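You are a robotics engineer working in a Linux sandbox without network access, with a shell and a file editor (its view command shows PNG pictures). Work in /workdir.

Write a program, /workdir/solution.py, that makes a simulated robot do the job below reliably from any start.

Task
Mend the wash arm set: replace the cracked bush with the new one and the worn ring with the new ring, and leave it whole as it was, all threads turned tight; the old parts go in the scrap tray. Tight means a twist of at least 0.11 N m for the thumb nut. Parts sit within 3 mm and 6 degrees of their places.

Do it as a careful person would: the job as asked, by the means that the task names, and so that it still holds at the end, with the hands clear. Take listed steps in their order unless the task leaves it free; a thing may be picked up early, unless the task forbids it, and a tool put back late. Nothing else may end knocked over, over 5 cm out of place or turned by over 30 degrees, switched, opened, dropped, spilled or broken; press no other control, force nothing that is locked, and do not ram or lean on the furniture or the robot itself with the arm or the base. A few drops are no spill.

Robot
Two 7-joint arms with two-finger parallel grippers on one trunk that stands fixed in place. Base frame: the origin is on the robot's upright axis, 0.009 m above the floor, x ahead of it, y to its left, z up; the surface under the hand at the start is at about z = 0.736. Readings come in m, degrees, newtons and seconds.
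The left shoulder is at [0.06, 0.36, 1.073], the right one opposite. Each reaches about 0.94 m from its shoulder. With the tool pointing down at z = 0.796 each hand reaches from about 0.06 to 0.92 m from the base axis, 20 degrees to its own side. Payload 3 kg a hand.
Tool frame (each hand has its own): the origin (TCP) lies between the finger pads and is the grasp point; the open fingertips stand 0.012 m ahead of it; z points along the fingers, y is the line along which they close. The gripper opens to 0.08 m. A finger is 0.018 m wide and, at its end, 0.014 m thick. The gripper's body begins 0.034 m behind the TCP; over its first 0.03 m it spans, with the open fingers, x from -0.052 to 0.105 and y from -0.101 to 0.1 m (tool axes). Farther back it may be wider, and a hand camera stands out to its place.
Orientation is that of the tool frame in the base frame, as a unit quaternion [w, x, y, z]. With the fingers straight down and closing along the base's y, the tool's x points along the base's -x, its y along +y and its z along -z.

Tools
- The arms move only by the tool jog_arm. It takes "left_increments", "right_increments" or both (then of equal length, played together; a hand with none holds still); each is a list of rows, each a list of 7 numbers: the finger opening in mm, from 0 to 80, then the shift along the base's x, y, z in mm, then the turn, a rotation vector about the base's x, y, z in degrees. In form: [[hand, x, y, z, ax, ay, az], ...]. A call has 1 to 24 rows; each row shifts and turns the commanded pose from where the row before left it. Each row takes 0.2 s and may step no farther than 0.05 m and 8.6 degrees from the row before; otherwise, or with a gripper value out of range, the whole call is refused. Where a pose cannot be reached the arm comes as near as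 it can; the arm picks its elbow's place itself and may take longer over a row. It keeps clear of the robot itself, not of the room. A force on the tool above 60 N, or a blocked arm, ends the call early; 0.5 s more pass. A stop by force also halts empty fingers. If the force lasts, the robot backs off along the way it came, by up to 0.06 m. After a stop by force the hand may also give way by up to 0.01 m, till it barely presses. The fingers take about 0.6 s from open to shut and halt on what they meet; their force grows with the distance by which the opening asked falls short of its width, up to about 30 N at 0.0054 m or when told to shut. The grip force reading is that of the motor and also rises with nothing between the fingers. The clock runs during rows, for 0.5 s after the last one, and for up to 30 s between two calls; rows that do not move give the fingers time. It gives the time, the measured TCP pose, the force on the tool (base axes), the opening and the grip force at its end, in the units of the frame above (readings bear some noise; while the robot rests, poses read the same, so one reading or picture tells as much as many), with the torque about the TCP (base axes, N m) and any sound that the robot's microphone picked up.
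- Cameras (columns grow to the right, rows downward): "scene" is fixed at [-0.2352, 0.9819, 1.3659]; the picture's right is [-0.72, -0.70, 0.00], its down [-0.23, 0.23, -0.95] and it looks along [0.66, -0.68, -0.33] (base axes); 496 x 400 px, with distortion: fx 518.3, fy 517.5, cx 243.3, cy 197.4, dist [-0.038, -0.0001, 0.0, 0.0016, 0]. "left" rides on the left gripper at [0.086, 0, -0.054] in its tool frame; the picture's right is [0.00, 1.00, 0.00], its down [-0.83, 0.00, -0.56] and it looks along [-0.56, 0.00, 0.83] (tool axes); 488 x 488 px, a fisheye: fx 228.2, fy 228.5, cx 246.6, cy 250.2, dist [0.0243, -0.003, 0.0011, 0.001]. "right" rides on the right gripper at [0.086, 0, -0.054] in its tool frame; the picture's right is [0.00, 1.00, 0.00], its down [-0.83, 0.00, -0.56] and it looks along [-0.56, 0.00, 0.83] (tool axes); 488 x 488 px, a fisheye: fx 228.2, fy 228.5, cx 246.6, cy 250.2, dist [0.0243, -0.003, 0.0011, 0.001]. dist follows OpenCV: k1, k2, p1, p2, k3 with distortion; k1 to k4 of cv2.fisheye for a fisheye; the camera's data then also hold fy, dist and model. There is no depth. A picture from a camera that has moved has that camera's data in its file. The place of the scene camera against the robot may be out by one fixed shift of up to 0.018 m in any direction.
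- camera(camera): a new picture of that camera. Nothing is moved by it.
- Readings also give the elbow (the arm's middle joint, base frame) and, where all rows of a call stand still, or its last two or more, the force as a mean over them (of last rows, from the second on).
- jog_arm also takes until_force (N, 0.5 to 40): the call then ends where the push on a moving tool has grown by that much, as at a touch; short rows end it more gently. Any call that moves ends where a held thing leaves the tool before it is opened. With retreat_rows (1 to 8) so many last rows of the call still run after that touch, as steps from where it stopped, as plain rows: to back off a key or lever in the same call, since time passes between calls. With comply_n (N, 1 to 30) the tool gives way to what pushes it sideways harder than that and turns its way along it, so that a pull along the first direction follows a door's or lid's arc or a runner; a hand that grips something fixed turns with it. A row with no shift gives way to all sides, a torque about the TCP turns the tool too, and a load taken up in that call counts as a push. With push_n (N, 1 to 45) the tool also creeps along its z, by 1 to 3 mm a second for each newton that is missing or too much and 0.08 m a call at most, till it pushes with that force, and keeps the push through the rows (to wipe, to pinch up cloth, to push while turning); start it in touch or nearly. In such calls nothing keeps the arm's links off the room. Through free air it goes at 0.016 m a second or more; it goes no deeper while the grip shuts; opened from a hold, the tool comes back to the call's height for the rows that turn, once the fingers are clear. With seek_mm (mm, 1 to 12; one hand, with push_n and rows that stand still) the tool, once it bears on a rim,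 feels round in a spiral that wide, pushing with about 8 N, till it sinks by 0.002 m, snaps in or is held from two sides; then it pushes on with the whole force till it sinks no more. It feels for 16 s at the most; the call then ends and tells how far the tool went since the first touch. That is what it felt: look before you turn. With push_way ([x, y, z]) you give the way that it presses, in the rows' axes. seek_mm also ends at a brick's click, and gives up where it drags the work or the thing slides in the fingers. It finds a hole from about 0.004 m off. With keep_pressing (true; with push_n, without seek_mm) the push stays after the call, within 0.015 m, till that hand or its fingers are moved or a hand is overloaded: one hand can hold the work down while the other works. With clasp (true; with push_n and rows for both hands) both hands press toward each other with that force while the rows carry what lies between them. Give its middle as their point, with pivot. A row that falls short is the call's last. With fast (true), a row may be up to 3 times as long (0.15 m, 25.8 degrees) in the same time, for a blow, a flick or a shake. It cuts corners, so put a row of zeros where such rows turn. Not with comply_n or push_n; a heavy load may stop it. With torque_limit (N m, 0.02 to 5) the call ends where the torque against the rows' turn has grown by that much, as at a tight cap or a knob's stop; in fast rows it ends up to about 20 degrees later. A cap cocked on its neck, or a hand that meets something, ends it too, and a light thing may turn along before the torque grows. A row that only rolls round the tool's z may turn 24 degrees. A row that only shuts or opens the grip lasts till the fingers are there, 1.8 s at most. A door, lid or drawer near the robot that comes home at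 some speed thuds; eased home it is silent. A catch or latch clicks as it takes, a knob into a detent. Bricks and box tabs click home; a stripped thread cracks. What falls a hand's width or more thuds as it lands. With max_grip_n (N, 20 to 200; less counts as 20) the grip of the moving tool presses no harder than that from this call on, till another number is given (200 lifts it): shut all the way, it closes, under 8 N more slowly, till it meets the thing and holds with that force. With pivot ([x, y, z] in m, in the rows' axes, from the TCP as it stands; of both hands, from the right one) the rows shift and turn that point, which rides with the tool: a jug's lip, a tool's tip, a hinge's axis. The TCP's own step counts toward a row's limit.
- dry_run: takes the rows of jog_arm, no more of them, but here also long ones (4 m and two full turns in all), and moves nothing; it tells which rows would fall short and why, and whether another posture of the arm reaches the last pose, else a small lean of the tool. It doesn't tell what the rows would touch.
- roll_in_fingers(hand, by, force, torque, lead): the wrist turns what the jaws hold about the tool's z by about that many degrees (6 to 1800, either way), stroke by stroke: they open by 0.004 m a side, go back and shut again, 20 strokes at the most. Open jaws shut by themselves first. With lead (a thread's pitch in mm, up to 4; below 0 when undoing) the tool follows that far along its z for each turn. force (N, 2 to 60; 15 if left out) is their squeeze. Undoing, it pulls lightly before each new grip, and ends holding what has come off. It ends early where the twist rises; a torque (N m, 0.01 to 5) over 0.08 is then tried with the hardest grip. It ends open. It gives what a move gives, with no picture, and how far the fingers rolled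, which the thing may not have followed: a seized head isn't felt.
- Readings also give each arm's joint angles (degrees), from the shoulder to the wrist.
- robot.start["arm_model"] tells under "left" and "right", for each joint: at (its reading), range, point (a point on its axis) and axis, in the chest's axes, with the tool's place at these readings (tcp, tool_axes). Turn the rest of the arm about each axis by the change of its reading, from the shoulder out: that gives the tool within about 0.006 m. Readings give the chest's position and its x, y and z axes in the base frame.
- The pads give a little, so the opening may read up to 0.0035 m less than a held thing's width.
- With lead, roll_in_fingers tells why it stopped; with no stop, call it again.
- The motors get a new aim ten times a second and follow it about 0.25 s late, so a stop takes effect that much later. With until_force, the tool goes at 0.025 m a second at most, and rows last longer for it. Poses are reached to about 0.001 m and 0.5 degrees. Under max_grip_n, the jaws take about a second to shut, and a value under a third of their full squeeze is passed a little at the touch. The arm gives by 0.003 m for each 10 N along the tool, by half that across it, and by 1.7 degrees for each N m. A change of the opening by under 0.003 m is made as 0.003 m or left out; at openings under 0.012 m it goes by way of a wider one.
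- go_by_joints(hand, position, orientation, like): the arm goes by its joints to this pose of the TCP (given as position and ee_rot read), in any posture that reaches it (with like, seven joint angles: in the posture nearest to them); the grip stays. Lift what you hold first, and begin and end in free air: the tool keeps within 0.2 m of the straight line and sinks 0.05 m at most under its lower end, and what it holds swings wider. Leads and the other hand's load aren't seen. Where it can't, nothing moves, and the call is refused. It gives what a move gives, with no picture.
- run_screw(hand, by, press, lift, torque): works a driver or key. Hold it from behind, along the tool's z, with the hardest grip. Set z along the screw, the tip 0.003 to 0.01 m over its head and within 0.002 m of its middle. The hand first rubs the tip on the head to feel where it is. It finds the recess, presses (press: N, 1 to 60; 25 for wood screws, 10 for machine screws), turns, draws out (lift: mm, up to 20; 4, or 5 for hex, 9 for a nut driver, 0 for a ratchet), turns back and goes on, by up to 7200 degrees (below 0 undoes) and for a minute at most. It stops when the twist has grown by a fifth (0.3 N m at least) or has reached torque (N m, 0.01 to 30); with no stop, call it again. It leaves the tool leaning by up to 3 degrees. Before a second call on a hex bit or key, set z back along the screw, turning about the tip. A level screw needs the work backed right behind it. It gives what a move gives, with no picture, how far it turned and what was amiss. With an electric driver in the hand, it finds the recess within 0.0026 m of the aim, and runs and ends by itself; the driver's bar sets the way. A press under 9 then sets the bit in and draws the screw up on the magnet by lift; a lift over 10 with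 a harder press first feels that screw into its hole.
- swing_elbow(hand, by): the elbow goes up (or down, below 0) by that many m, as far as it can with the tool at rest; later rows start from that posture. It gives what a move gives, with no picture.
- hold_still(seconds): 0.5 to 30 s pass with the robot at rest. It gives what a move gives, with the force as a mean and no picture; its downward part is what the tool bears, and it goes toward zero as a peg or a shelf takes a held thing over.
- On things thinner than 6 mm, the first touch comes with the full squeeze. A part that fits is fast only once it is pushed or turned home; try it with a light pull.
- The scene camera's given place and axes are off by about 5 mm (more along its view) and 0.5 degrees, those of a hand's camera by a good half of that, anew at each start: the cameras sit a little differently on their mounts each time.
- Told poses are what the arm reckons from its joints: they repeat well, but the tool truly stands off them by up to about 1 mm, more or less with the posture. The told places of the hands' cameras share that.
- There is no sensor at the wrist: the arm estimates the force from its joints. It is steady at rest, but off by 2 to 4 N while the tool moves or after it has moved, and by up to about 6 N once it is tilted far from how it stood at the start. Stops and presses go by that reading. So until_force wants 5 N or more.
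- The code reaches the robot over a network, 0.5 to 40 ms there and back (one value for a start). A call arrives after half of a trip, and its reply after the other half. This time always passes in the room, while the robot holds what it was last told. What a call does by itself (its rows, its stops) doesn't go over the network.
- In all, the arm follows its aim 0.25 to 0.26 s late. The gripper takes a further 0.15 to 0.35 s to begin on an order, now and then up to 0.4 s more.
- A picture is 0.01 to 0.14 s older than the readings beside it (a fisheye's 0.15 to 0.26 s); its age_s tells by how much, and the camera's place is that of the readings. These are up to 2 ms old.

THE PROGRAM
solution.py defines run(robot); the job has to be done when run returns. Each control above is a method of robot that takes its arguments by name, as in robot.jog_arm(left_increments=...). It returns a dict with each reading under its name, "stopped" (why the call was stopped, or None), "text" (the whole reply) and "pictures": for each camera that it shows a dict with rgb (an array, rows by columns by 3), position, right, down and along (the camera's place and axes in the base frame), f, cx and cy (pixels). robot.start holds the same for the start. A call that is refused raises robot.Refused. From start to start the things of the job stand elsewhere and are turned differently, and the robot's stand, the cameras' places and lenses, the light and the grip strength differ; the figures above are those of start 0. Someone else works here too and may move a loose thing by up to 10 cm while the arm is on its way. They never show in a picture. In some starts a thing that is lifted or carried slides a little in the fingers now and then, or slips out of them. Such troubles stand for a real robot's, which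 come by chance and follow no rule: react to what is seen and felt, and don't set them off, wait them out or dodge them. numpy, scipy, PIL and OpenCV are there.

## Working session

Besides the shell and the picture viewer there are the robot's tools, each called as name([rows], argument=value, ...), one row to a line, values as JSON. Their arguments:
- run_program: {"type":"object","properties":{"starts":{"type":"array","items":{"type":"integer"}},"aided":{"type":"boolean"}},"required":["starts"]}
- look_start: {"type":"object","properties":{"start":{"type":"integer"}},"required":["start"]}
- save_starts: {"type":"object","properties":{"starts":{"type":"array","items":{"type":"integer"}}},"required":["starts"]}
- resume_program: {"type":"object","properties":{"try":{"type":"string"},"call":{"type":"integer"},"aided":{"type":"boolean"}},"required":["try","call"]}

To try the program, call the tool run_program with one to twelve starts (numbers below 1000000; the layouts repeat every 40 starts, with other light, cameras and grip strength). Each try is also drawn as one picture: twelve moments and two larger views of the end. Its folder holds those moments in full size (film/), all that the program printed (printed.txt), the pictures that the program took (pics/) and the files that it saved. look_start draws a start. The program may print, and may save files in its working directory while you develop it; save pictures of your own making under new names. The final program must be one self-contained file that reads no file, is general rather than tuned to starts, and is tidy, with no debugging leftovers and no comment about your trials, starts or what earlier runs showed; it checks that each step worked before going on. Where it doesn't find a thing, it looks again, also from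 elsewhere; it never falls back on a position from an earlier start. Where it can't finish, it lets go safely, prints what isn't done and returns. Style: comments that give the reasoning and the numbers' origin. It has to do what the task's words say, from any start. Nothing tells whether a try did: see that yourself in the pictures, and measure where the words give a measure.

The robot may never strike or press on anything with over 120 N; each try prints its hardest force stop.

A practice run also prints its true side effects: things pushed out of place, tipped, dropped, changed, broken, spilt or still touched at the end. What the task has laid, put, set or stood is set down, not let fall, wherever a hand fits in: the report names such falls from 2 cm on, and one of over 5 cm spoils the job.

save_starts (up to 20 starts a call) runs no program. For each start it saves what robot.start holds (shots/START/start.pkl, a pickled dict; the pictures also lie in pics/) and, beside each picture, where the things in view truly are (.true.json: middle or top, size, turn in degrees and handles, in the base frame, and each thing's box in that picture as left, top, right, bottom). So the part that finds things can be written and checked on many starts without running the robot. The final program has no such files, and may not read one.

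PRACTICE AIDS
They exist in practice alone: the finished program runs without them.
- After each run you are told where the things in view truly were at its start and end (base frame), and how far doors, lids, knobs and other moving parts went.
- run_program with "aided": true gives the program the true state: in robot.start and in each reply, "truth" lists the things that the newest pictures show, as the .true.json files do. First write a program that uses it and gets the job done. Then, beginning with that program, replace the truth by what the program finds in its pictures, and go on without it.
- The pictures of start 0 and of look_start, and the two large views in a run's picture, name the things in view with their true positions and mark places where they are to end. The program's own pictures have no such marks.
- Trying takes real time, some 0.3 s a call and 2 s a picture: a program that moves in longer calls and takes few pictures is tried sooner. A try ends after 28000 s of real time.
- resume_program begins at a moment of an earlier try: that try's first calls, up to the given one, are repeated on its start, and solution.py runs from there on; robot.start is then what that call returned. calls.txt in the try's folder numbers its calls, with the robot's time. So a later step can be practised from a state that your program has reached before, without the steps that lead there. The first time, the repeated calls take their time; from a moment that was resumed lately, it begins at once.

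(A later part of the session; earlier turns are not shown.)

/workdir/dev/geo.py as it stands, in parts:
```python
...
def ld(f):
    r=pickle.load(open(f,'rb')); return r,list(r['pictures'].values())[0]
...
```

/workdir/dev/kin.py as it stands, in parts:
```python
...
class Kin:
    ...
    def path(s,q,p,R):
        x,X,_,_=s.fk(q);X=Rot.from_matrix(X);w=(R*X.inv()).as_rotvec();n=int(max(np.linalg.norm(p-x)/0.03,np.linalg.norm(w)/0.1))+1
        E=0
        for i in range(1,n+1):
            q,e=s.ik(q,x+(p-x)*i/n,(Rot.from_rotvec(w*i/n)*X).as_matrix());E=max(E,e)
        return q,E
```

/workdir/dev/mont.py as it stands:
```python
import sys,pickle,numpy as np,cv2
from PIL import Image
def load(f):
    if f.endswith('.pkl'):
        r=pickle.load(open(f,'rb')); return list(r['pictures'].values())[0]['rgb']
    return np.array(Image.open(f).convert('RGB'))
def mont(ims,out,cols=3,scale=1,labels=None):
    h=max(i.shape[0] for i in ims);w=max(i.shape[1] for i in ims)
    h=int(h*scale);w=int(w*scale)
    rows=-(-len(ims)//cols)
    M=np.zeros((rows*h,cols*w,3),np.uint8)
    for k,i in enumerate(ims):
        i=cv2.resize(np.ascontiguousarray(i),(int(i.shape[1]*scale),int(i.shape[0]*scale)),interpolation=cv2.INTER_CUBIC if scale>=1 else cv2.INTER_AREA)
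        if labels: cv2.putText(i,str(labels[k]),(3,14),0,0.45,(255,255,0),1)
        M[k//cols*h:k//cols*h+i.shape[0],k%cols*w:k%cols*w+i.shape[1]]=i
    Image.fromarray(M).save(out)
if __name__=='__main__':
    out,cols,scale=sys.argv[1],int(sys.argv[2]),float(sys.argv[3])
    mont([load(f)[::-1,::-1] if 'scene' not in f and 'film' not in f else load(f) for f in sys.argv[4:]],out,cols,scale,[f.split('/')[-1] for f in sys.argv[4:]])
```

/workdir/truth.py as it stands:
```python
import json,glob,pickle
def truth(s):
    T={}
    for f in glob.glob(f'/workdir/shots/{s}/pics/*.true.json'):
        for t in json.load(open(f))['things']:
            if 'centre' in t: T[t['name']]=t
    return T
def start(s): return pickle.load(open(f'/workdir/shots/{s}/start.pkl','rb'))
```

```bash
cd /workdir && for s in 2 6 9 10 12 13 19 25; do echo == $s; cut -c1-220 runs/010_start$s/log.txt | grep -v "^     lie" | head -30; done
```

```text
== 2
     grip new bush [-137.  189.    8.] in hand [0.8 0.  6.2] -138.0 0
     held new bush [-150.    0.   21.] in hand [0.5 0.  6.7] -138.0 0
  ! l t 33.5 p [-150.2    0.1   14.2] rot [0. 0. 0.] F [-1.3, 0.0, 0.4] op 0.04 47.0 J [  7  34  14 121 -17  27  34] TOUCH 
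     after new bush [-151.    0.    8.] in hand [  0.1   0.4 151.6] -137.0 0
     grip new ring [-213.  173.    5.] in hand [-0.1  0.6  8.8] -73.0 19
     held new ring [-280.   30.   20.] in hand [ 0.1 -0.2  9. ] -73.0 19
  ! l t 50.9 p [-279.7   30.3   13.8] rot [-0.  -0.1  0.2] F [-0.7, 1.5, -1.0] op 0.0283 47.1 J [  9  22  12 146 -21  13  40] TOUCH 
     after new ring [-283.   30.    1.] in hand [  3.3   0.2 158.9] -72.0 0
     grip new bush [-151.    0.    8.] in hand [-0.6  0.1  5.9] -137.0 0
     held new bush [-129.  -60.   22.] in hand [-0.9 -0.1  5.5] -137.0 0
  ! l t 68.6 p [-130.   -60.1   13.6] rot [-0.   0.1 -0.1] F [0.0, 0.7, 0.0] op 0.04 46.7 J [ 11  40  16 111 -19  32  39] TOUCH 
     after new bush [-129.  -60.    8.] in hand [ -1.4  -0.5 152.7] -137.0 0
     grip new ring [-282.   30.    1.] in hand [-1.2 -0.2  8.7] -72.0 0
     held new ring [-150.   30.   20.] in hand [-0.4 -0.1  8.7] -72.0 0
  ! l t 85.2 p [-150.6   30.5   15.5] rot [-0.  -0.1  0.2] F [-2.1, 1.2, 2.4] op 0.0283 46.3 J [  4  33  14 123 -18  26  32] TOUCH 
     after new ring [-150.   31.    7.] in hand [  0.1   0.5 152.1] -72.0 0
== 6
     grip new bush [-213.2  230.6    7. ] in hand [-0.2 -0.6  6.3] 136.0 13
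     held new bush [-150.2   -1.9   22. ] in hand [0.1 0.2 6.1] 136.0 13
  ! l t 30.8 p [-150.1   -0.7   18.4] rot [-7.9  0.2 -0. ] F [-0.9, 0.9, -0.9] op 0.0408 51.8 J [ 15  40  17 110 -20  33  38] TOUCH 
     after new bush [-147.4   -0.5    8. ] in hand [ -2.8   0.3 151.9] 137.0 0
     grip new ring [-111.9  192.3    7. ] in hand [0.  0.1 8.1] -84.0 0
     held new ring [-279.9   30.3   20. ] in hand [0.4 0.  7.8] -84.0 0
  ! l t 47.3 p [-279.4   29.9    9.2] rot [-7.9 -0.1  0. ] F [-0.5, 0.1, -0.8] op 0.0282 51.2 J [ 18  28  14 137 -23  17  45] TOUCH 
     after new ring [-279.9   30.3    1. ] in hand [ -0.1  -0.9 159.2] -84.0 0
     grip new bush [-147.4   -0.5    9. ] in hand [0.1 0.3 5.3] 137.0 0
     held new bush [-131.   -59.8   23. ] in hand [0.7 0.  5.4] 136.0 0
  ! l t 62.9 p [-130.2  -60.1   13.9] rot [-8.1  0.1 -0.2] F [-0.9, 1.3, 0.1] op 0.0408 52.3 J [ 20  46  17  99 -20  38  41] TOUCH 
     after new bush [-130.   -59.7    8. ] in hand [ -0.2   0.5 152. ] 136.0 0
     grip new ring [-279.9   30.3    1. ] in hand [-0.1  0.2  8.7] -84.0 0
     held new ring [-150.7   30.3   20. ] in hand [0.8 0.9 8.3] -84.0 0
  ! l t 80.4 p [-149.4   30.5   15.3] rot [-8.1  0.1  0.2] F [-0.8, 1.1, -0.1] op 0.0282 51.9 J [ 13  39  17 113 -21  31  36] TOUCH 
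     after new ring [-149.7   30.5    7. ] in hand [ -0.6  -0.7 152. ] -84.0 0
== 9
     grip new bush [-168.   251.6    8. ] in hand [-0.4  0.3  5.7] -130.0 0
  ! l t 30.7 p [-169.   252.   167.8] rot [-12.   -0.1   0.2] F [-2.3, -0.6, -0.1] op 0.0 20.7 J [ 20  27  -8 106   5  47  -3] stopped in row 5 (left hand): the held thing left the tool; the commanded pose is now the mea
     held new bush [-168.   251.6    8. ] in hand [ -0.8  -1.1 159.8] -109.0 0
LOST l t 30.7 p [-169.   252.   167.8] rot [-12.   -0.1   0.2] F [-2.3, -0.6, -0.1] op 0.0 20.7 J [ 20  27  -8 106   5  47  -3] stopped in row 5 (left hand): the held thing left the tool; the commanded pose is now the me
     lost new bush [-168.   251.6    8. ] in hand [ -0.8  -1.1 159.8] -109.0 0
     after new bush [-168.   251.6    8. ] in hand [ -0.5  -1.1 152.7] -109.0 0
     grip new ring [-105.   171.9    7. ] in hand [-0.4 -0.2  8. ] 92.0 0
  ! l t 40.7 p [-37.2  30.4 169.4] rot [-12.    0.1   0.1] F [-2.9, -0.1, -0.7] op 0.0283 44.0 J [29 70 -3 30  3 80 15]  {'left hand out of reach, approached as far as the arm can': 'row 5 (row 5: the arm is stretched; s
     held new ring [-279.5   30.6   21. ] in hand [-0.3  0.5  7.3] 92.0 0
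  ! l t 46.6 p [-278.6   30.1    8.8] rot [-11.9   0.    0.1] F [-3.1, 1.1, -0.7] op 0.0283 44.2 J [ 37  37  -2 119   3  24  21] TOUCH 
     after new ring [-279.3   29.6    1. ] in hand [ -0.7  -1.6 158.2] 92.0 0
     grip new bush [-167.8  250.6    8. ] in hand [-0.4 -0.4  5.1] -110.0 0
  ! l t 59.5 p [-36.9  29.1 169.1] rot [-12.1   0.    0. ] F [-1.1, 1.0, -1.2] op 0.0407 44.2 J [29 70 -2 29  2 80 16]  {'left hand out of reach, approached as far as the arm can': 'row 8 (row 8: the arm is stretched; sh
     held new bush [-129.5  -59.2   23. ] in hand [-0.   0.3  5.5] -109.0 0
  ! l t 64.0 p [-129.8  -59.8   12.7] rot [-11.9  -0.1   0. ] F [-1.4, 1.0, 0.7] op 0.0407 43.8 J [37 61 -1 70  1 49 24] TOUCH 
     after new bush [-129.5  -59.2    8. ] in hand [ -0.6   0.7 151.7] -110.0 0
     grip new ring [-279.3   29.6    1. ] in hand [-0.6 -0.2  8.2] 92.0 0
  ! l t 76.8 p [-39.9  20.4 170.9] rot [-11.9   0.2  -0.1] F [-4.0, -0.2, -0.8] op 0.0283 43.8 J [29 71 -1 28  1 82 16]  {'left hand out of reach, approached as far as the arm can': 'row 8 (row 8: the arm is stretched; s
     held new ring [-148.6   30.8   19. ] in hand [-1.6 -0.   9.2] 92.0 0
  ! l t 81.4 p [-149.6   30.6   15.4] rot [-11.9  -0.2  -0.1] F [-1.8, 1.1, -0.1] op 0.0283 43.5 J [33 51 -3 89  3 40 17] TOUCH 
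     after new ring [-148.6   30.8    7. ] in hand [ -0.5   0.6 153. ] 92.0 0
== 10
     grip new bush [-170.4  214.6    9. ] in hand [ 0.5 -0.5  5.1] -105.0 1
     held new bush [-150.3   -0.5   22. ] in hand [0.8 0.2 5.3] -105.0 1
  ! l t 32.1 p [-149.5   -0.1   13.4] rot [-4.1 -0.1  0.2] F [-0.6, 2.7, 4.8] op 0.0405 46.4 J [ 10  36  17 120 -23  27  41] TOUCH 
     after new bush [-150.3   -0.5    8. ] in hand [  0.9   0.2 152.4] -105.0 0
     grip new ring [-201.5  129.3    7. ] in hand [-0.2  0.2  7.6] -36.0 0
     held new ring [-280.7   29.5   20. ] in hand [ 0.2 -0.5  7.4] -36.0 0
  ! l t 48.8 p [-279.5   29.8    8.4] rot [-4.  0.  0.] F [0.8, 1.7, 3.8] op 0.0289 47.0 J [ 12  25  15 145 -30  13  51] TOUCH 
     after new ring [-279.7   28.6    1. ] in hand [ -0.4   0.2 159.6] -36.0 0
     grip new bush [-150.3   -1.5    8. ] in hand [-0.4 -0.7  5.8] -106.0 0
     held new bush [-130.1  -60.2   23. ] in hand [ 0.6 -0.3  5.3] -106.0 0
  ! l t 65.3 p [-130.4  -60.5   13.5] rot [-4.   0.   0.2] F [2.4, 0.0, 1.2] op 0.0401 46.4 J [ 13  42  20 110 -25  33  46] TOUCH 
     after new bush [-130.   -61.2    8. ] in hand [ -0.7  -1.8 152.5] -106.0 0
     grip new ring [-280.7   28.5    1. ] in hand [0.6 0.1 7.8] -36.0 0
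     held new ring [-149.4   28.7   21. ] in hand [ 0.1 -0.6  7.3] -36.0 0
  ! l t 81.4 p [-149.1   29.9   14.5] rot [-4.  -0.  -0.1] F [-0.2, -0.1, 0.8] op 0.0289 46.8 J [  5  35  19 123 -25  26  40] TOUCH 
     after new ring [-150.4   29.6    7. ] in hand [  0.6   0.6 153.3] -36.0 0
== 12
     grip new bush [-165.2  105.3    8. ] in hand [-1.  -0.3  6.3] 121.0 0
     held new bush [-149.3   -0.1   22. ] in hand [-0.9 -0.4  6.5] 121.0 0
  ! l t 30.9 p [-150.3    0.5   14. ] rot [10.  0.  0.] F [-1.4, -1.4, 1.0] op 0.0404 67.7 J [27 48  5 95 -6 37 44] TOUCH 
     after new bush [-149.3   -0.1    8. ] in hand [ -0.9  -0.4 151.9] 121.0 0
     grip new ring [-208.3  212.4    7. ] in hand [-0.5 -0.4  6.8] -172.0 23
     held new ring [-281.    30.3   20. ] in hand [-0.3  0.1  7.5] -172.0 23
  ! l t 49.2 p [-280.4   30.7   13.2] rot [10.   0.1  0. ] F [-0.3, -1.0, 1.2] op 0.0288 67.7 J [ 32  35   5 122  -7  23  52] TOUCH 
     after new ring [-281.4   28.3    1. ] in hand [  0.   -2.6 159.3] -173.0 0
     grip new bush [-149.5   -1.1    9. ] in hand [-0.4 -1.1  5.6] 121.0 1
     held new bush [-129.6  -61.4   23. ] in hand [-0.5 -0.9  5.2] 121.0 1
  ! l t 64.4 p [-130.3  -60.    13.6] rot [10.  -0.1  0.1] F [-0.5, -1.7, 0.1] op 0.0404 68.1 J [31 57  4 77 -4 46 46] TOUCH 
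     after new bush [-130.4  -60.3    8. ] in hand [  1.6   0.  152.8] 121.0 0
     grip new ring [-281.4   28.3    1. ] in hand [-0.4 -0.3  7.6] -173.0 0
  ! l t 78.3 p [-150.5   29.6   82.8] rot [10.   0.2 -0.1] F [-1.6, -0.7, -0.9] op 0.0 45.6 J [ 26  38   3 102  -3  41  41] stopped in row 4 (left hand): the held thing left the tool; the commanded pose is now the measur
     held new ring [-150.2   29.5    7. ] in hand [-0.6  0.1 75.8] 167.0 0
LOST l t 78.3 p [-150.5   29.6   82.8] rot [10.   0.2 -0.1] F [-1.6, -0.7, -0.9] op 0.0 45.6 J [ 26  38   3 102  -3  41  41] stopped in row 4 (left hand): the held thing left the tool; the commanded pose is now the measu
     lost new ring [-150.2   29.5    7. ] in hand [-0.6  0.1 75.8] 167.0 0
     after new ring [-150.2   29.5    7. ] in hand [ -1.4  -0.2 152.8] 167.0 0
== 13
     grip new bush [-145.3  240.1    8. ] in hand [0.3 0.6 5.6] -15.0 0
     held new bush [-150.2    0.7   22. ] in hand [ 0.5 -0.2  5.7] -15.0 0
  ! l t 33.4 p [-149.8    0.8   13.7] rot [-7.1  0.2  0.2] F [-0.8, 0.0, 1.7] op 0.0405 63.9 J [ 32  40   5 109  -6  32  34] TOUCH 
     after new bush [-150.2    0.7    8. ] in hand [  0.3  -0.1 152.3] -15.0 0
     grip new ring [-158.   129.7    7. ] in hand [0.1 0.4 8.1] -50.0 0
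     held new ring [-279.8   30.1   21. ] in hand [-0.5  0.2  7.4] -50.0 0
  ! l t 49.4 p [-279.6   30.6    9. ] rot [-7.1 -0.  -0.1] F [-1.1, 0.2, 0.7] op 0.0282 63.8 J [ 34  27   6 136  -9  17  41] TOUCH 
     after new ring [-279.8   30.1    1. ] in hand [ -1.   -0.4 158.3] -50.0 0
     grip new bush [-150.2    0.7    8. ] in hand [-0.3 -0.4  6. ] -15.0 0
     held new bush [-129.6  -60.2   23. ] in hand [-0.3  0.1  5.6] -15.0 0
  ! l t 65.5 p [-130.4  -60.3   14. ] rot [-6.7 -0.  -0.1] F [-0.5, -0.6, 1.0] op 0.0405 64.2 J [34 46  7 97 -8 38 39] TOUCH 
     after new bush [-129.6  -60.2    8. ] in hand [ -1.4   0.  151.5] -15.0 0
     grip new ring [-279.8   30.1    1. ] in hand [ 0.4 -0.2  7.9] -50.0 0
     held new ring [-149.8   30.    20. ] in hand [-0.4  0.2  8.1] -49.0 0
  ! l t 81.3 p [-150.2   30.    14.8] rot [-6.8 -0.  -0.1] F [-0.9, -0.6, 1.6] op 0.0282 64.1 J [ 28  38   6 113  -7  30  33] TOUCH 
     after new ring [-150.8   29.8    7. ] in hand [  0.3   0.4 153. ] -50.0 0
== 19
     grip new bush [-211.8   98.7    7. ] in hand [ 0.3 -0.1  6.2] -117.0 13
     held new bush [-149.9   -0.3   22. ] in hand [0.9 0.1 5.8] -117.0 13
  ! l t 30.9 p [-149.2   -0.4   19. ] rot [6. 0. 0.] F [0.9, 2.0, 0.5] op 0.0411 63.7 J [  8  35  18 122 -24  26  51] TOUCH 
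     after new bush [-147.9   -0.5    8. ] in hand [ -1.8  -1.2 152. ] -117.0 0
     grip new ring [-145.8  134.     8. ] in hand [-0.4  0.2  6.6] 145.0 0
     held new ring [-280.4   30.5   20. ] in hand [-0.2 -0.2  7.5] 145.0 0
  ! l t 47.4 p [-279.1   30.3    8.5] rot [6.2 0.  0. ] F [0.5, 2.4, 2.3] op 0.0281 63.8 J [ 14  26  15 144 -31  13  64] TOUCH 
     after new ring [-279.5   29.4    1. ] in hand [ -0.7  -0.8 159.1] 145.0 0
     grip new bush [-147.9   -0.5    9. ] in hand [ 0.6 -0.1  4.9] -117.0 0
     held new bush [-130.1  -60.7   23. ] in hand [-0.1 -0.4  5.6] -116.0 0
  ! l t 63.6 p [-129.4  -60.5   13.6] rot [6.2 0.1 0.1] F [-0.2, 1.3, 0.9] op 0.0411 63.8 J [ 11  42  21 110 -26  32  55] TOUCH 
     after new bush [-130.1  -60.7    8. ] in hand [  0.1  -1.2 152.1] -116.0 0
     grip new ring [-280.5   29.5    2. ] in hand [1.3 0.3 6.8] 145.0 0
     held new ring [-151.7   30.    21. ] in hand [1.4 0.4 7.6] 145.0 0
  ! l t 80.0 p [-149.7   30.    15.1] rot [5.8 0.  0. ] F [1.2, 0.8, 0.6] op 0.0281 63.8 J [  3  35  20 125 -28  25  51] TOUCH 
     after new ring [-150.7   29.9    7. ] in hand [  0.8  -0.4 152.5] 145.0 0
== 25
     grip new bush [-173.1  240.     8. ] in hand [-0.5 -0.4  5.7] 141.0 0
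     held new bush [-149.6   -0.8   23. ] in hand [-0.5  0.1  5.2] 141.0 0
  ! l t 34.5 p [-150.2   -0.5   13.7] rot [14.  -0.   0.1] F [1.2, 1.1, 1.3] op 0.0407 64.9 J [37 54  0 83  0 43 52] TOUCH 
     after new bush [-150.6   -0.6    8. ] in hand [  0.1  -1.2 151.9] 141.0 0
     grip new ring [-106.1  136.7    7. ] in hand [ 0.3 -0.4  8.4] 162.0 0
     held new ring [-280.1   29.7   21. ] in hand [0.3 0.5 7.8] 162.0 0
  ! l t 50.8 p [-279.7   29.7    9.3] rot [14.  0.  0.] F [0.7, 1.4, 0.2] op 0.0288 64.9 J [ 44  41   2 110  -2  29  61] TOUCH 
     after new ring [-278.9   30.4    1. ] in hand [ -0.9  -0.4 158.5] 162.0 0
     grip new bush [-150.6   -0.6    9. ] in hand [ 0.1 -0.3  4.7] 141.0 0
     held new bush [-129.2  -59.5   24. ] in hand [-0.6  0.5  4.5] 141.0 0
  ! l t 66.5 p [-129.9  -59.8   13.1] rot [13.9  0.2 -0.1] F [-0.1, 0.3, 1.6] op 0.0407 65.2 J [38 68  1 58 -1 55 53] TOUCH 
     after new bush [-129.2  -59.5    8. ] in hand [ -1.5   0.2 151.3] 141.0 0
     grip new ring [-278.    30.1    1. ] in hand [-0.3 -0.2  7.2] 162.0 0
     held new ring [-150.1   30.2   21. ] in hand [ 0.1 -0.2  7.3] 162.0 0
  ! l t 82.3 p [-149.6   30.2   14.4] rot [14.  -0.1 -0. ] F [-0.1, 0.0, 0.1] op 0.0288 64.9 J [36 50  0 90 -1 39 50] TOUCH 
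     after new ring [-149.2   30.     7. ] in hand [ -0.4  -1.2 152.3] 162.0 0
```

```bash
cd /workdir/dev && ls ../runs/010_start9 && python3 mont.py /tmp/a.png 4 0.8 ../runs/010_start9/00[1-9]*.pkl ../runs/010_start9/01[0-2]*.pkl
```

```text
001_away.pkl
002_survey.pkl
003_nutA.pkl
004_nutB.pkl
005_nutB30.pkl
006_nutC.pkl
007_front.pkl
008_far.pkl
009_lie.pkl
010_at.pkl
011_grip.pkl
012_held.pkl
013_lost.pkl
014_after.pkl
015_far.pkl
016_lie.pkl
017_at.pkl
018_grip.pkl
019_held.pkl
020_held.pkl
021_held.pkl
022_held.pkl
023_after.pkl
024_far.pkl
025_lie.pkl
026_at.pkl
027_grip.pkl
028_held.pkl
029_held.pkl
030_held.pkl
031_held.pkl
032_after.pkl
033_far.pkl
034_lie.pkl
035_at.pkl
036_grip.pkl
037_held.pkl
038_held.pkl
039_held.pkl
040_held.pkl
041_after.pkl
calls.txt
film
film.png
log.txt
pics
printed.txt
solution.py
```

View /tmp/a.png

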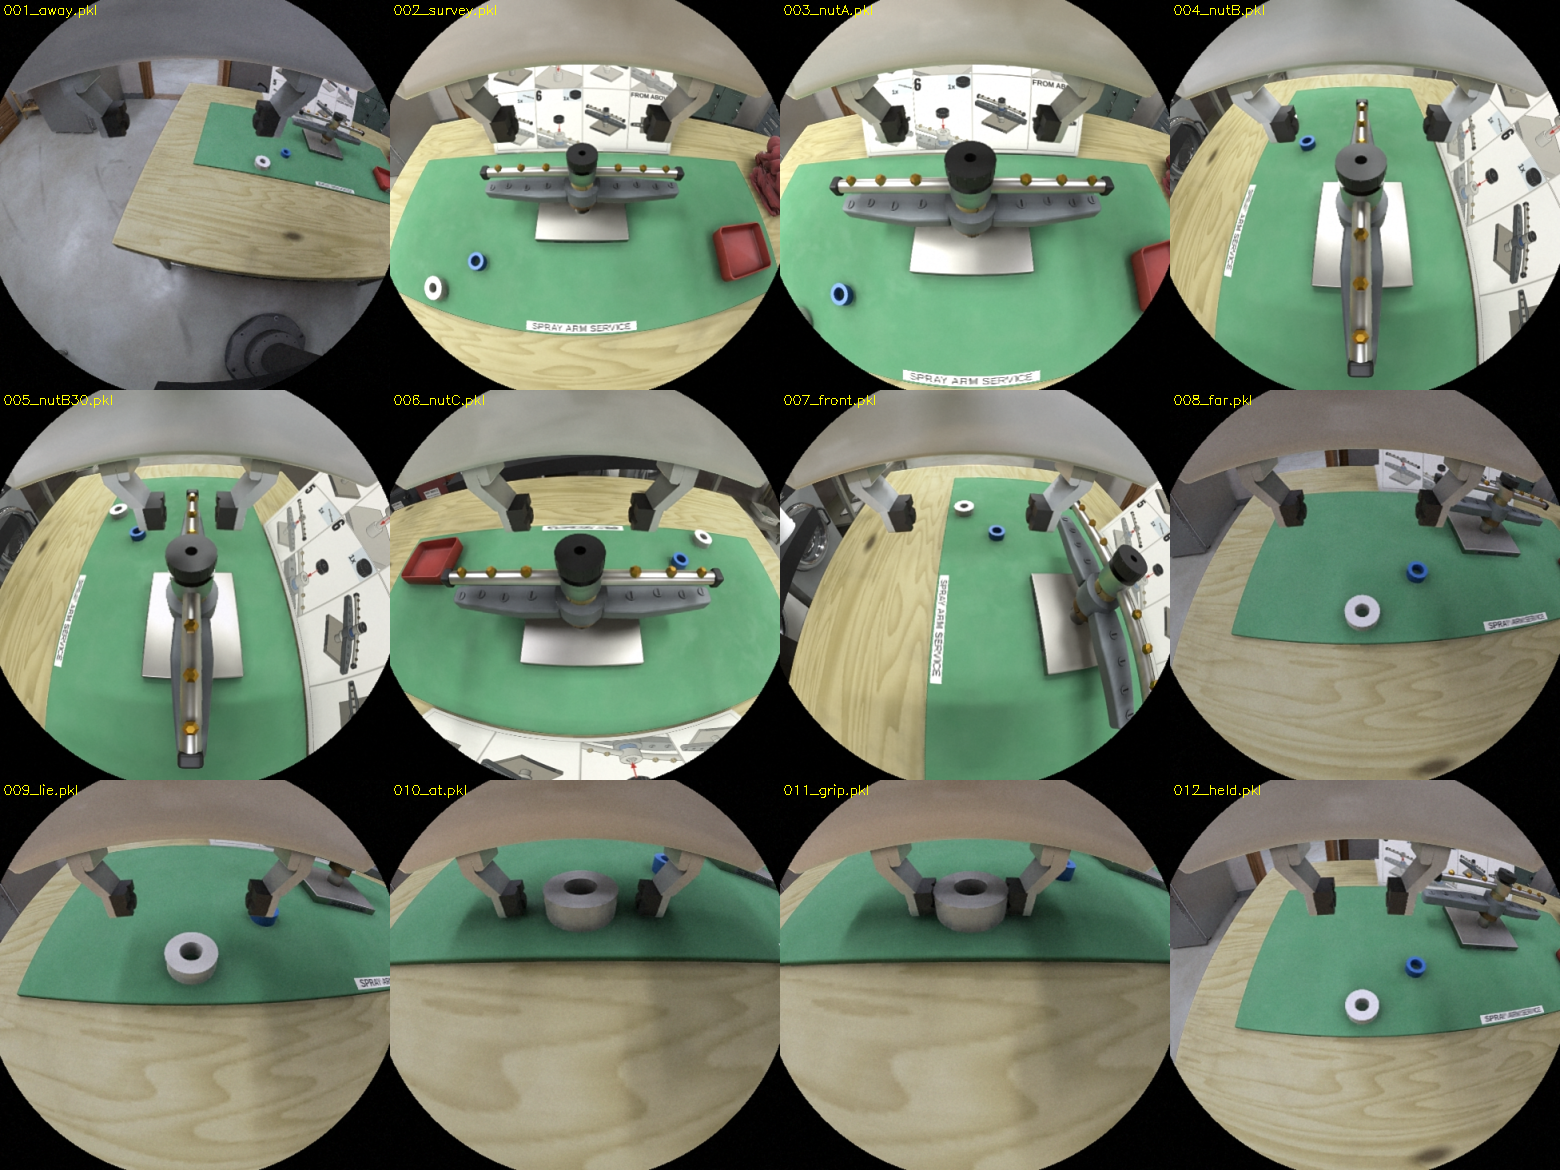

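```bash
cd /workdir && grep -n -i "left the tool" runs/010_start9/calls.txt runs/010_start12/calls.txt | cut -c1-600; sed -n 20,30p runs/010_start9/calls.txt | cut -c1-250; grep "  !" runs/010_start9/log.txt | head -1; grep "  !" runs/010_start12/log.txt | tail -1; tail -5 runs/010_start9/printed.txt | cut -c1-400; ls runs/009_start28 | tr '\n' ' '
```

```text
20 26.6 s camera
21 27.5 s jog_arm
22 27.5 s camera
23 29.1 s jog_arm
24 29.1 s camera
25 30.7 s jog_arm
26 30.7 s camera
27 30.7 s camera
28 32.2 s jog_arm
29 32.9 s jog_arm
30 32.9 s camera
  ! l t 30.7 p [-169.   252.   167.8] rot [-12.   -0.1   0.2] F [-2.3, -0.6, -0.1] op 0.0 20.7 J [ 20  27  -8 106   5  47  -3] stopped in row 5 (left hand): the held thing left the tool; the commanded pose is now the measured one 
  ! l t 78.3 p [-150.5   29.6   82.8] rot [10.   0.2 -0.1] F [-1.6, -0.7, -0.9] op 0.0 45.6 J [ 26  38   3 102  -3  41  41] stopped in row 4 (left hand): the held thing left the tool; the commanded pose is now the measured one {'heard': 'thud'}
001_nutA.pkl 002_nutB.pkl 003_nutC.pkl 004_st.pkl 005_st.pkl 006_st.pkl 007_st.pkl 008_st.pkl 009_roll.pkl 010_roll.pkl 011_roll.pkl 012_roll.pkl 013_roll.pkl 014_nutheld.pkl 015_nutpark.pkl 016_rinse.pkl 017_rinseheld.pkl 018_rinsepark.pkl 019_ring.pkl 020_ringheld.pkl 021_ringpark.pkl 022_wash.pkl 023_wash.pkl 024_wash.pkl 025_wash.pkl 026_washgrip.pkl 027_washheld.pkl 028_washin.pkl 029_washheld.pkl 030_washin.pkl 031_washheld.pkl 032_washin.pkl 033_washheld.pkl 034_washin.pkl 035_washheld.pkl 036_washpark.pkl 037_bush.pkl 038_bush.pkl 039_bush.pkl 040_bush.pkl 041_bushheld.pkl 042_bushpark.pkl 043_newbush.pkl 044_newbushheld.pkl 045_bushover.pkl 046_bushin.pkl 047_bushover.pkl 048_bushin.pkl 049_bushover.pkl 050_bushin.pkl 051_bushset.pkl 052_washlie.pkl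 053_washheld.pkl 054_washset.pkl 055_lie.pkl 056_held.pkl 057_over.pkl 058_in.pkl 059_set.pkl 060_lie.pkl 061_held.pkl 062_over.pkl 063_in.pkl 064_set.pkl 065_lie.pkl 066_held.pkl 067_over.pkl 068_in.pkl 069_roll.pkl 070_roll.pkl 071_roll.pkl 072_roll.pkl 073_roll.pkl 074_roll.pkl 075_roll.pkl 076_end.pkl calls.txt film film.png pics printed.txt solution.py 
```

```bash
cd /workdir/dev && python3 mont.py /tmp/a.png 4 0.8 $(ls ../runs/009_start28/*.pkl | grep -E "nutheld|nutpark|_rinse|_ring|_wash\.|washgrip|washheld" | head -16)
```

```text
(no output)
```

View /tmp/a.png

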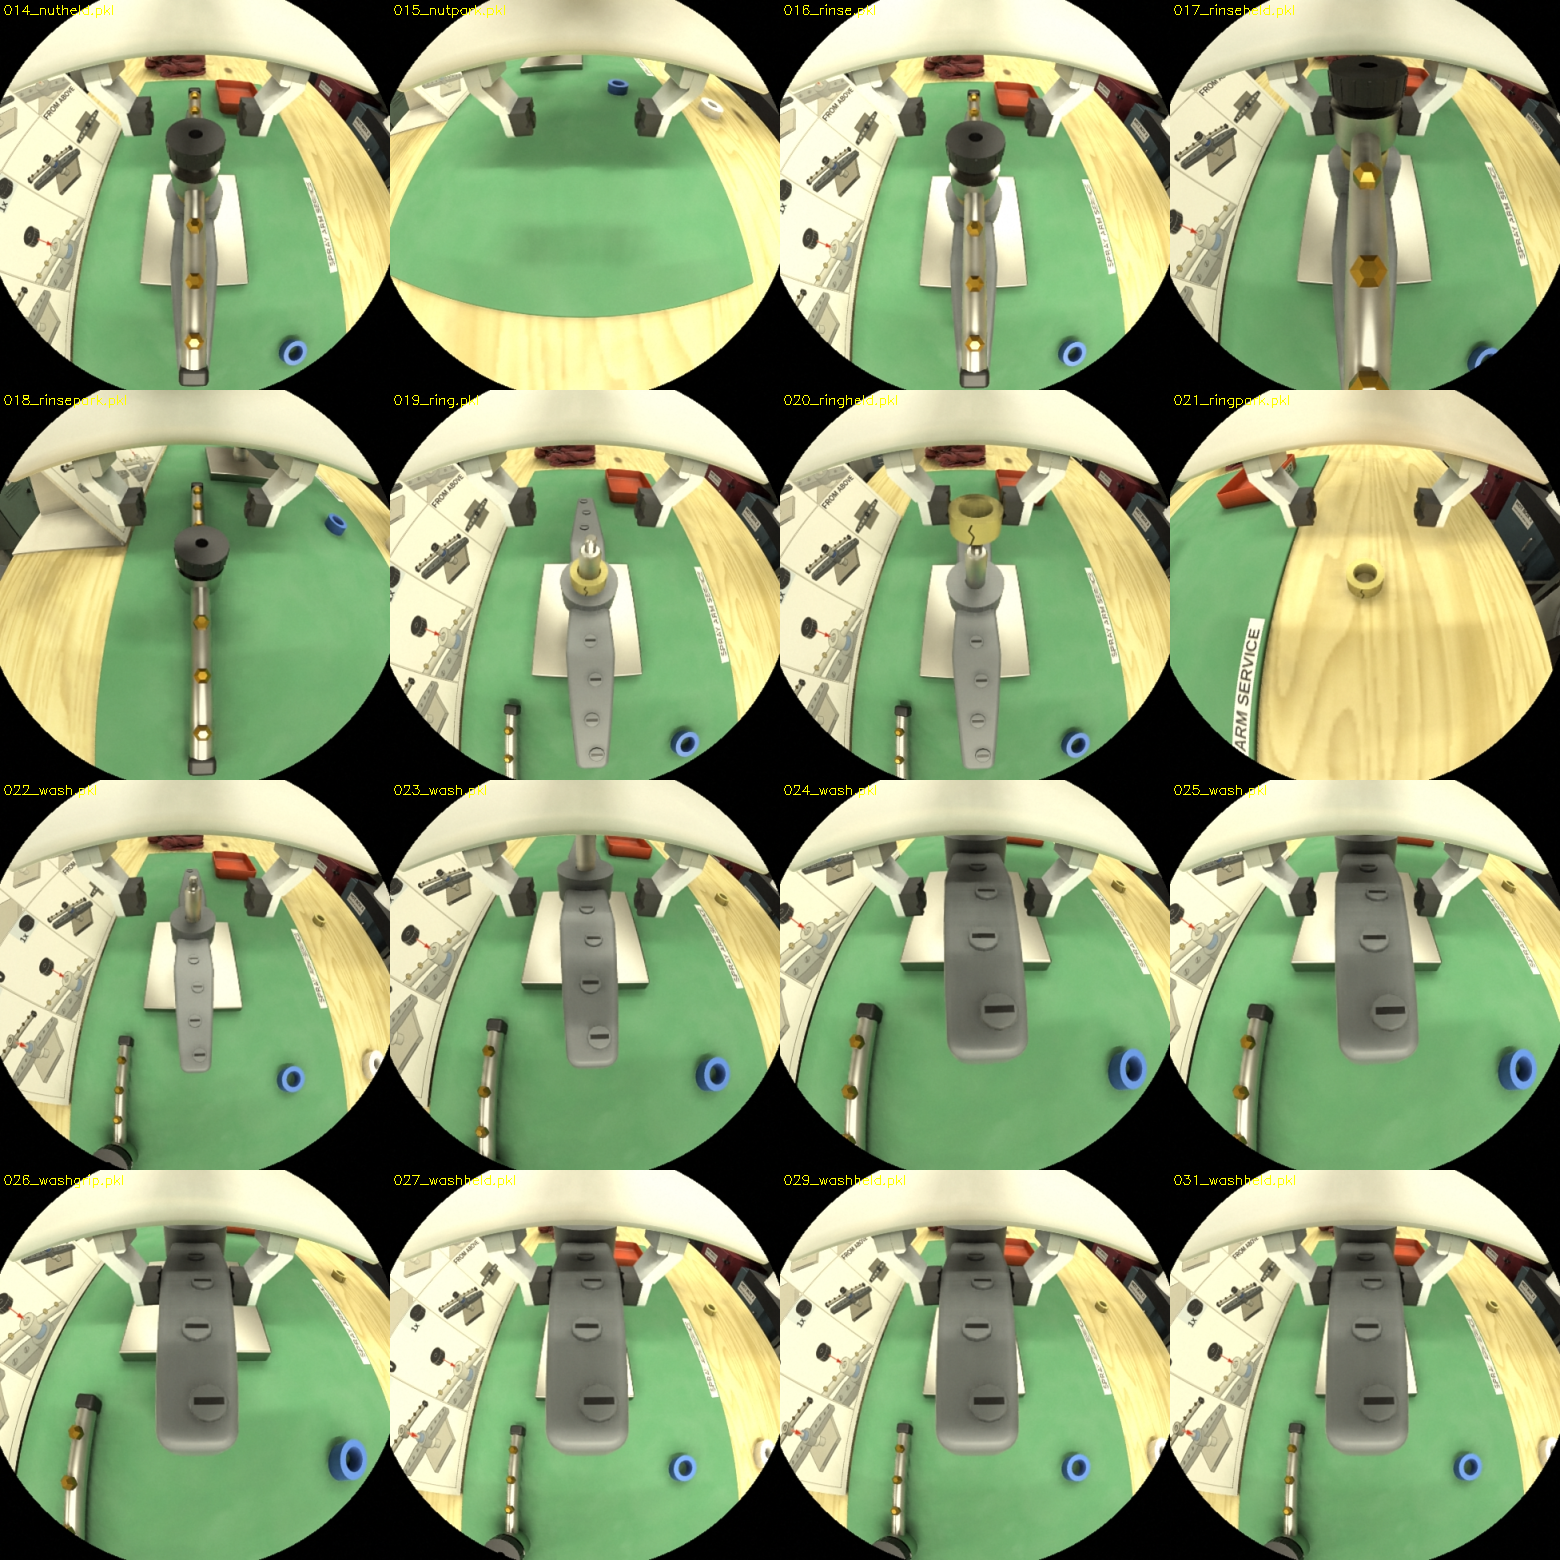

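```bash
cd /workdir/dev && python3 mont.py /tmp/a.png 4 0.8 $(ls ../runs/009_start28/*.pkl | grep -E "037|038|039|041|043|044|045|051|052|053|054|056|057|060|061|066")
```

```text
(no output)
```

View /tmp/a.png

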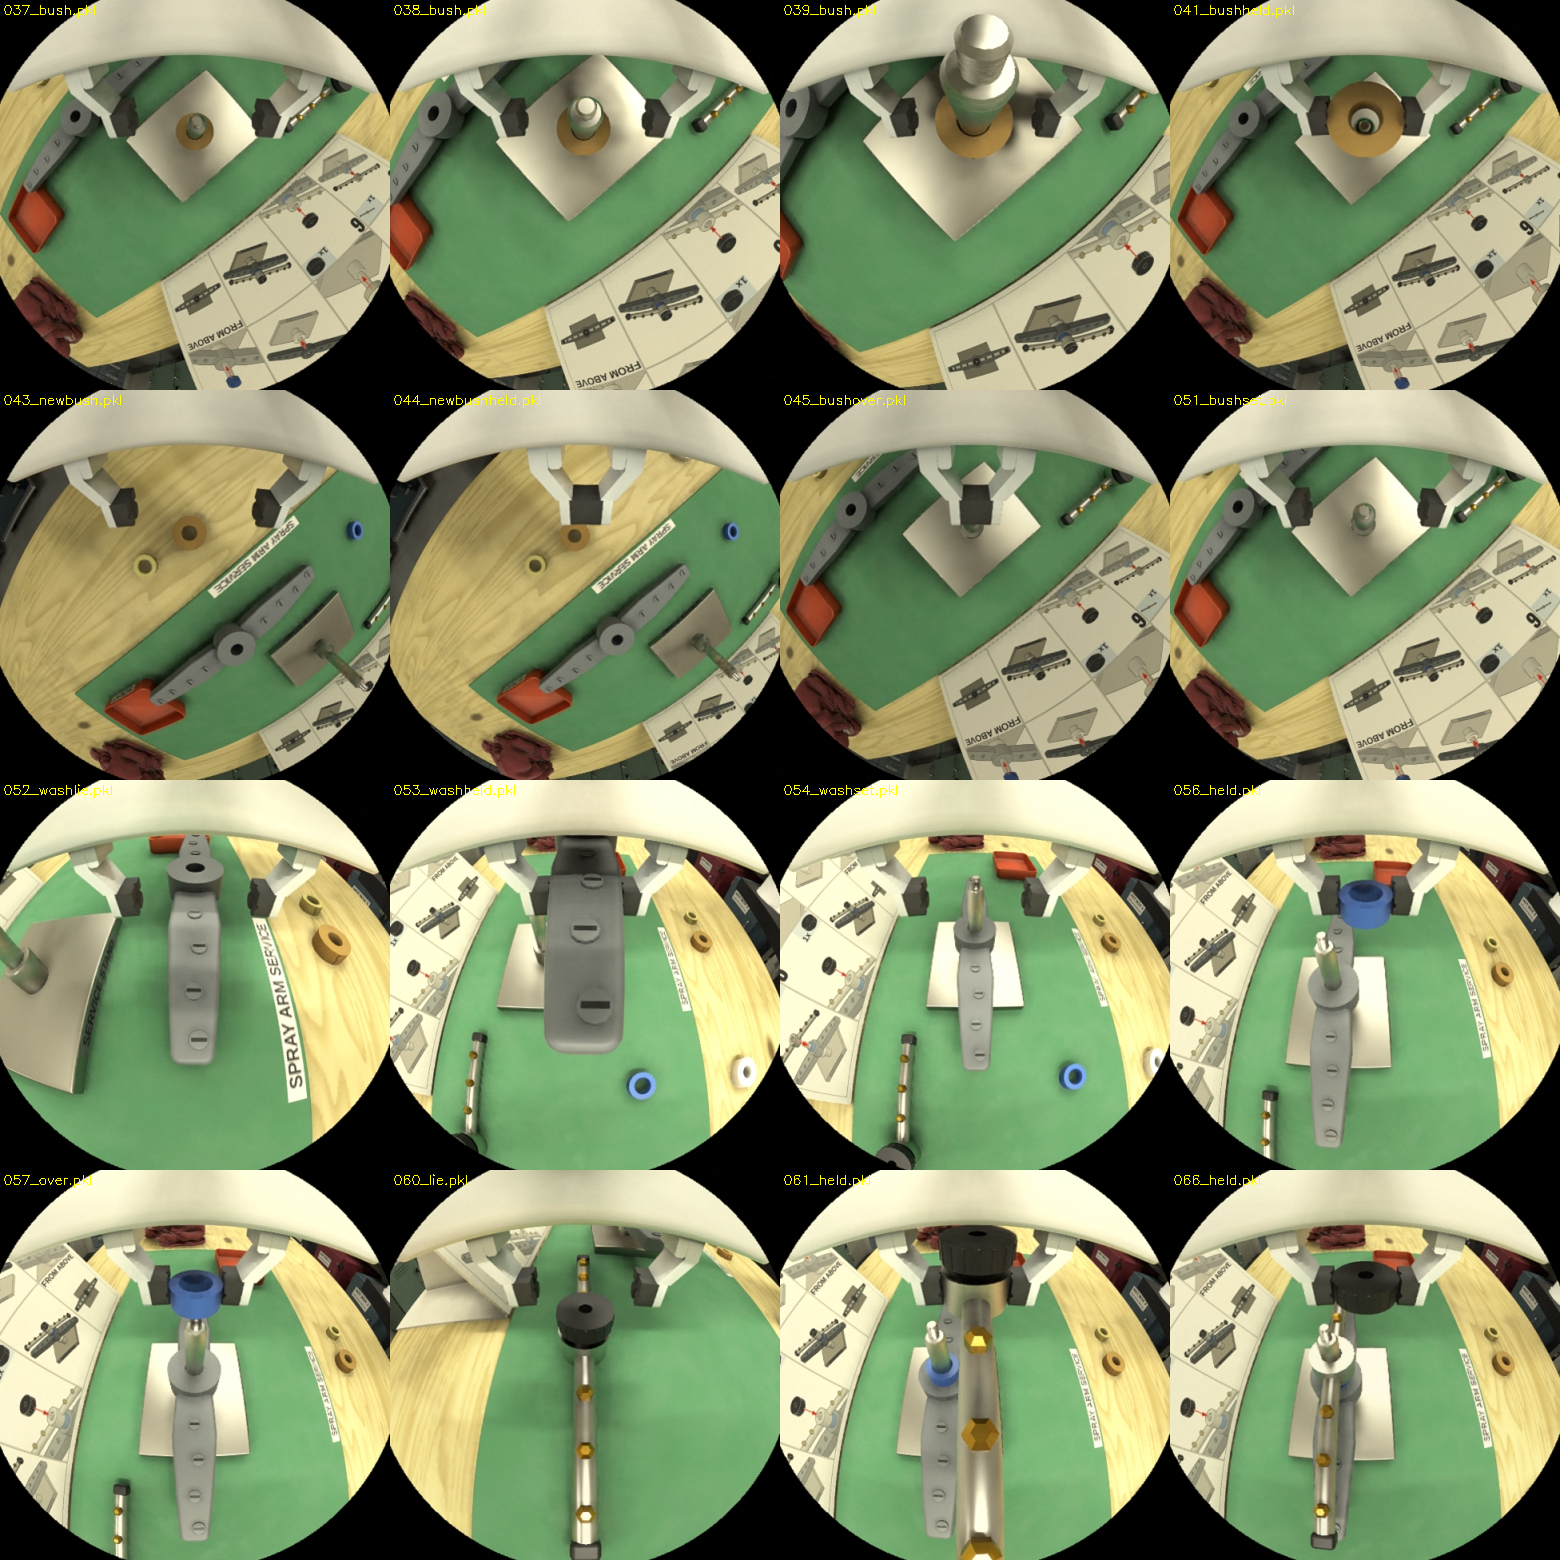

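```bash
cd /workdir/dev && python3 -c "
import sys;sys.path.insert(0,'..')
from truth import *
from geo import *
np.set_printoptions(suppress=True,precision=5,linewidth=200)
for s in (0,1,2,3,4,5):
    st=start(s)
    print(st['left_position'],st['left_ee_rot'],st['right_position'],st['right_ee_rot'])
c=st['pictures']['left'];print({k:v for k,v in c.items() if k!='rgb'})
import glob
for f in sorted(glob.glob('../runs/010_start9/*.pkl'))[1:9]:
    r,c=ld(f);R=r['R']
    print(f[-14:],1000*R.T@(c['position']-r['p']),R.T@c['along'],R.T@c['right'],c['age_s'])
"; python3 mont.py /tmp/a.png 6 0.5 $(for s in 1 3 5 7 11 14 20 22 30 34 36 38; do echo ../shots/$s/pics/000_left.png ../shots/$s/pics/000_right.png; done)
```

```text
[0.6321, 0.2632, 1.0589] [0.0, 0.001, 1.0, 0.001] [0.5446, -0.192, 1.1295] [0.0, 0.0, 1.0, 0.0]
[0.5161, 0.3882, 1.0373] [0.0, 0.0, 1.0, 0.0] [0.5262, -0.119, 1.0763] [0.0, -0.001, 1.0, 0.0]
[0.5344, 0.3793, 1.0986] [0.0, 0.0, 1.0, 0.0] [0.408, -0.0477, 1.0538] [0.0, 0.0, 1.0, 0.0]
[0.5692, 0.2077, 1.1044] [0.0, 0.0, 1.0, 0.0] [0.5586, -0.2461, 1.1528] [0.0, 0.0, 1.0, 0.0]
[0.4384, 0.3684, 1.0702] [0.0, 0.0, 1.0, 0.0] [0.5653, -0.0708, 1.1448] [0.0, -0.001, 1.0, 0.0]
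[0.5315, 0.1278, 1.1263] [-0.001, 0.001, 1.0, 0.0] [0.4782, -0.3137, 1.102] [0.0, 0.0, 1.0, -0.001]
{'position': array([0.4456, 0.127 , 1.1807]), 'right': array([ 0.0012,  1.    , -0.0012]), 'down': array([ 0.8276, -0.0002,  0.5613]), 'along': array([ 0.5613, -0.0016, -0.8276]), 'f': 228.2, 'cx': 246.6, 'cy': 250.2, 'fy': 228.5, 'dist': array([ 0.0243, -0.003 ,  0.0011,  0.001 ]), 'model': 'fisheye', 'age_s': 0.185}
002_survey.pkl [ 86.74767  -0.68228 -54.90652] [-0.56207 -0.00012  0.82706] [-0.00103  1.00003 -0.00057] 0.158
9/003_nutA.pkl [ 86.73551  -1.06164 -54.55698] [-0.56251 -0.00128  0.8268 ] [-0.00042  1.       0.0013 ] 0.169
9/004_nutB.pkl [ 86.96371  -1.4225  -54.5551 ] [-0.5631   0.00082  0.82642] [ 0.00063  0.99999 -0.00059] 0.18
005_nutB30.pkl [ 86.79732  -1.31646 -54.7668 ] [-0.56154  0.00004  0.82743] [0.00134 0.99994 0.00086] 0.167
9/006_nutC.pkl [ 86.76855  -0.78148 -54.6838 ] [-0.56233 -0.00036  0.82689] [-0.00108  1.00003 -0.00021] 0.155
/007_front.pkl [ 86.80849  -1.08572 -54.27722] [-0.56324 -0.00194  0.82633] [0.00017 0.99997 0.00251] 0.176
t9/008_far.pkl [ 86.3106   -1.33762 -54.08466] [-0.56266  0.00031  0.82668] [-0.00016  1.00006 -0.00051] 0.185
t9/009_lie.pkl [ 85.99634  -1.37279 -54.0848 ] [-0.56264  0.0004   0.82668] [ 0.00025  1.00008 -0.00031] 0.195
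```

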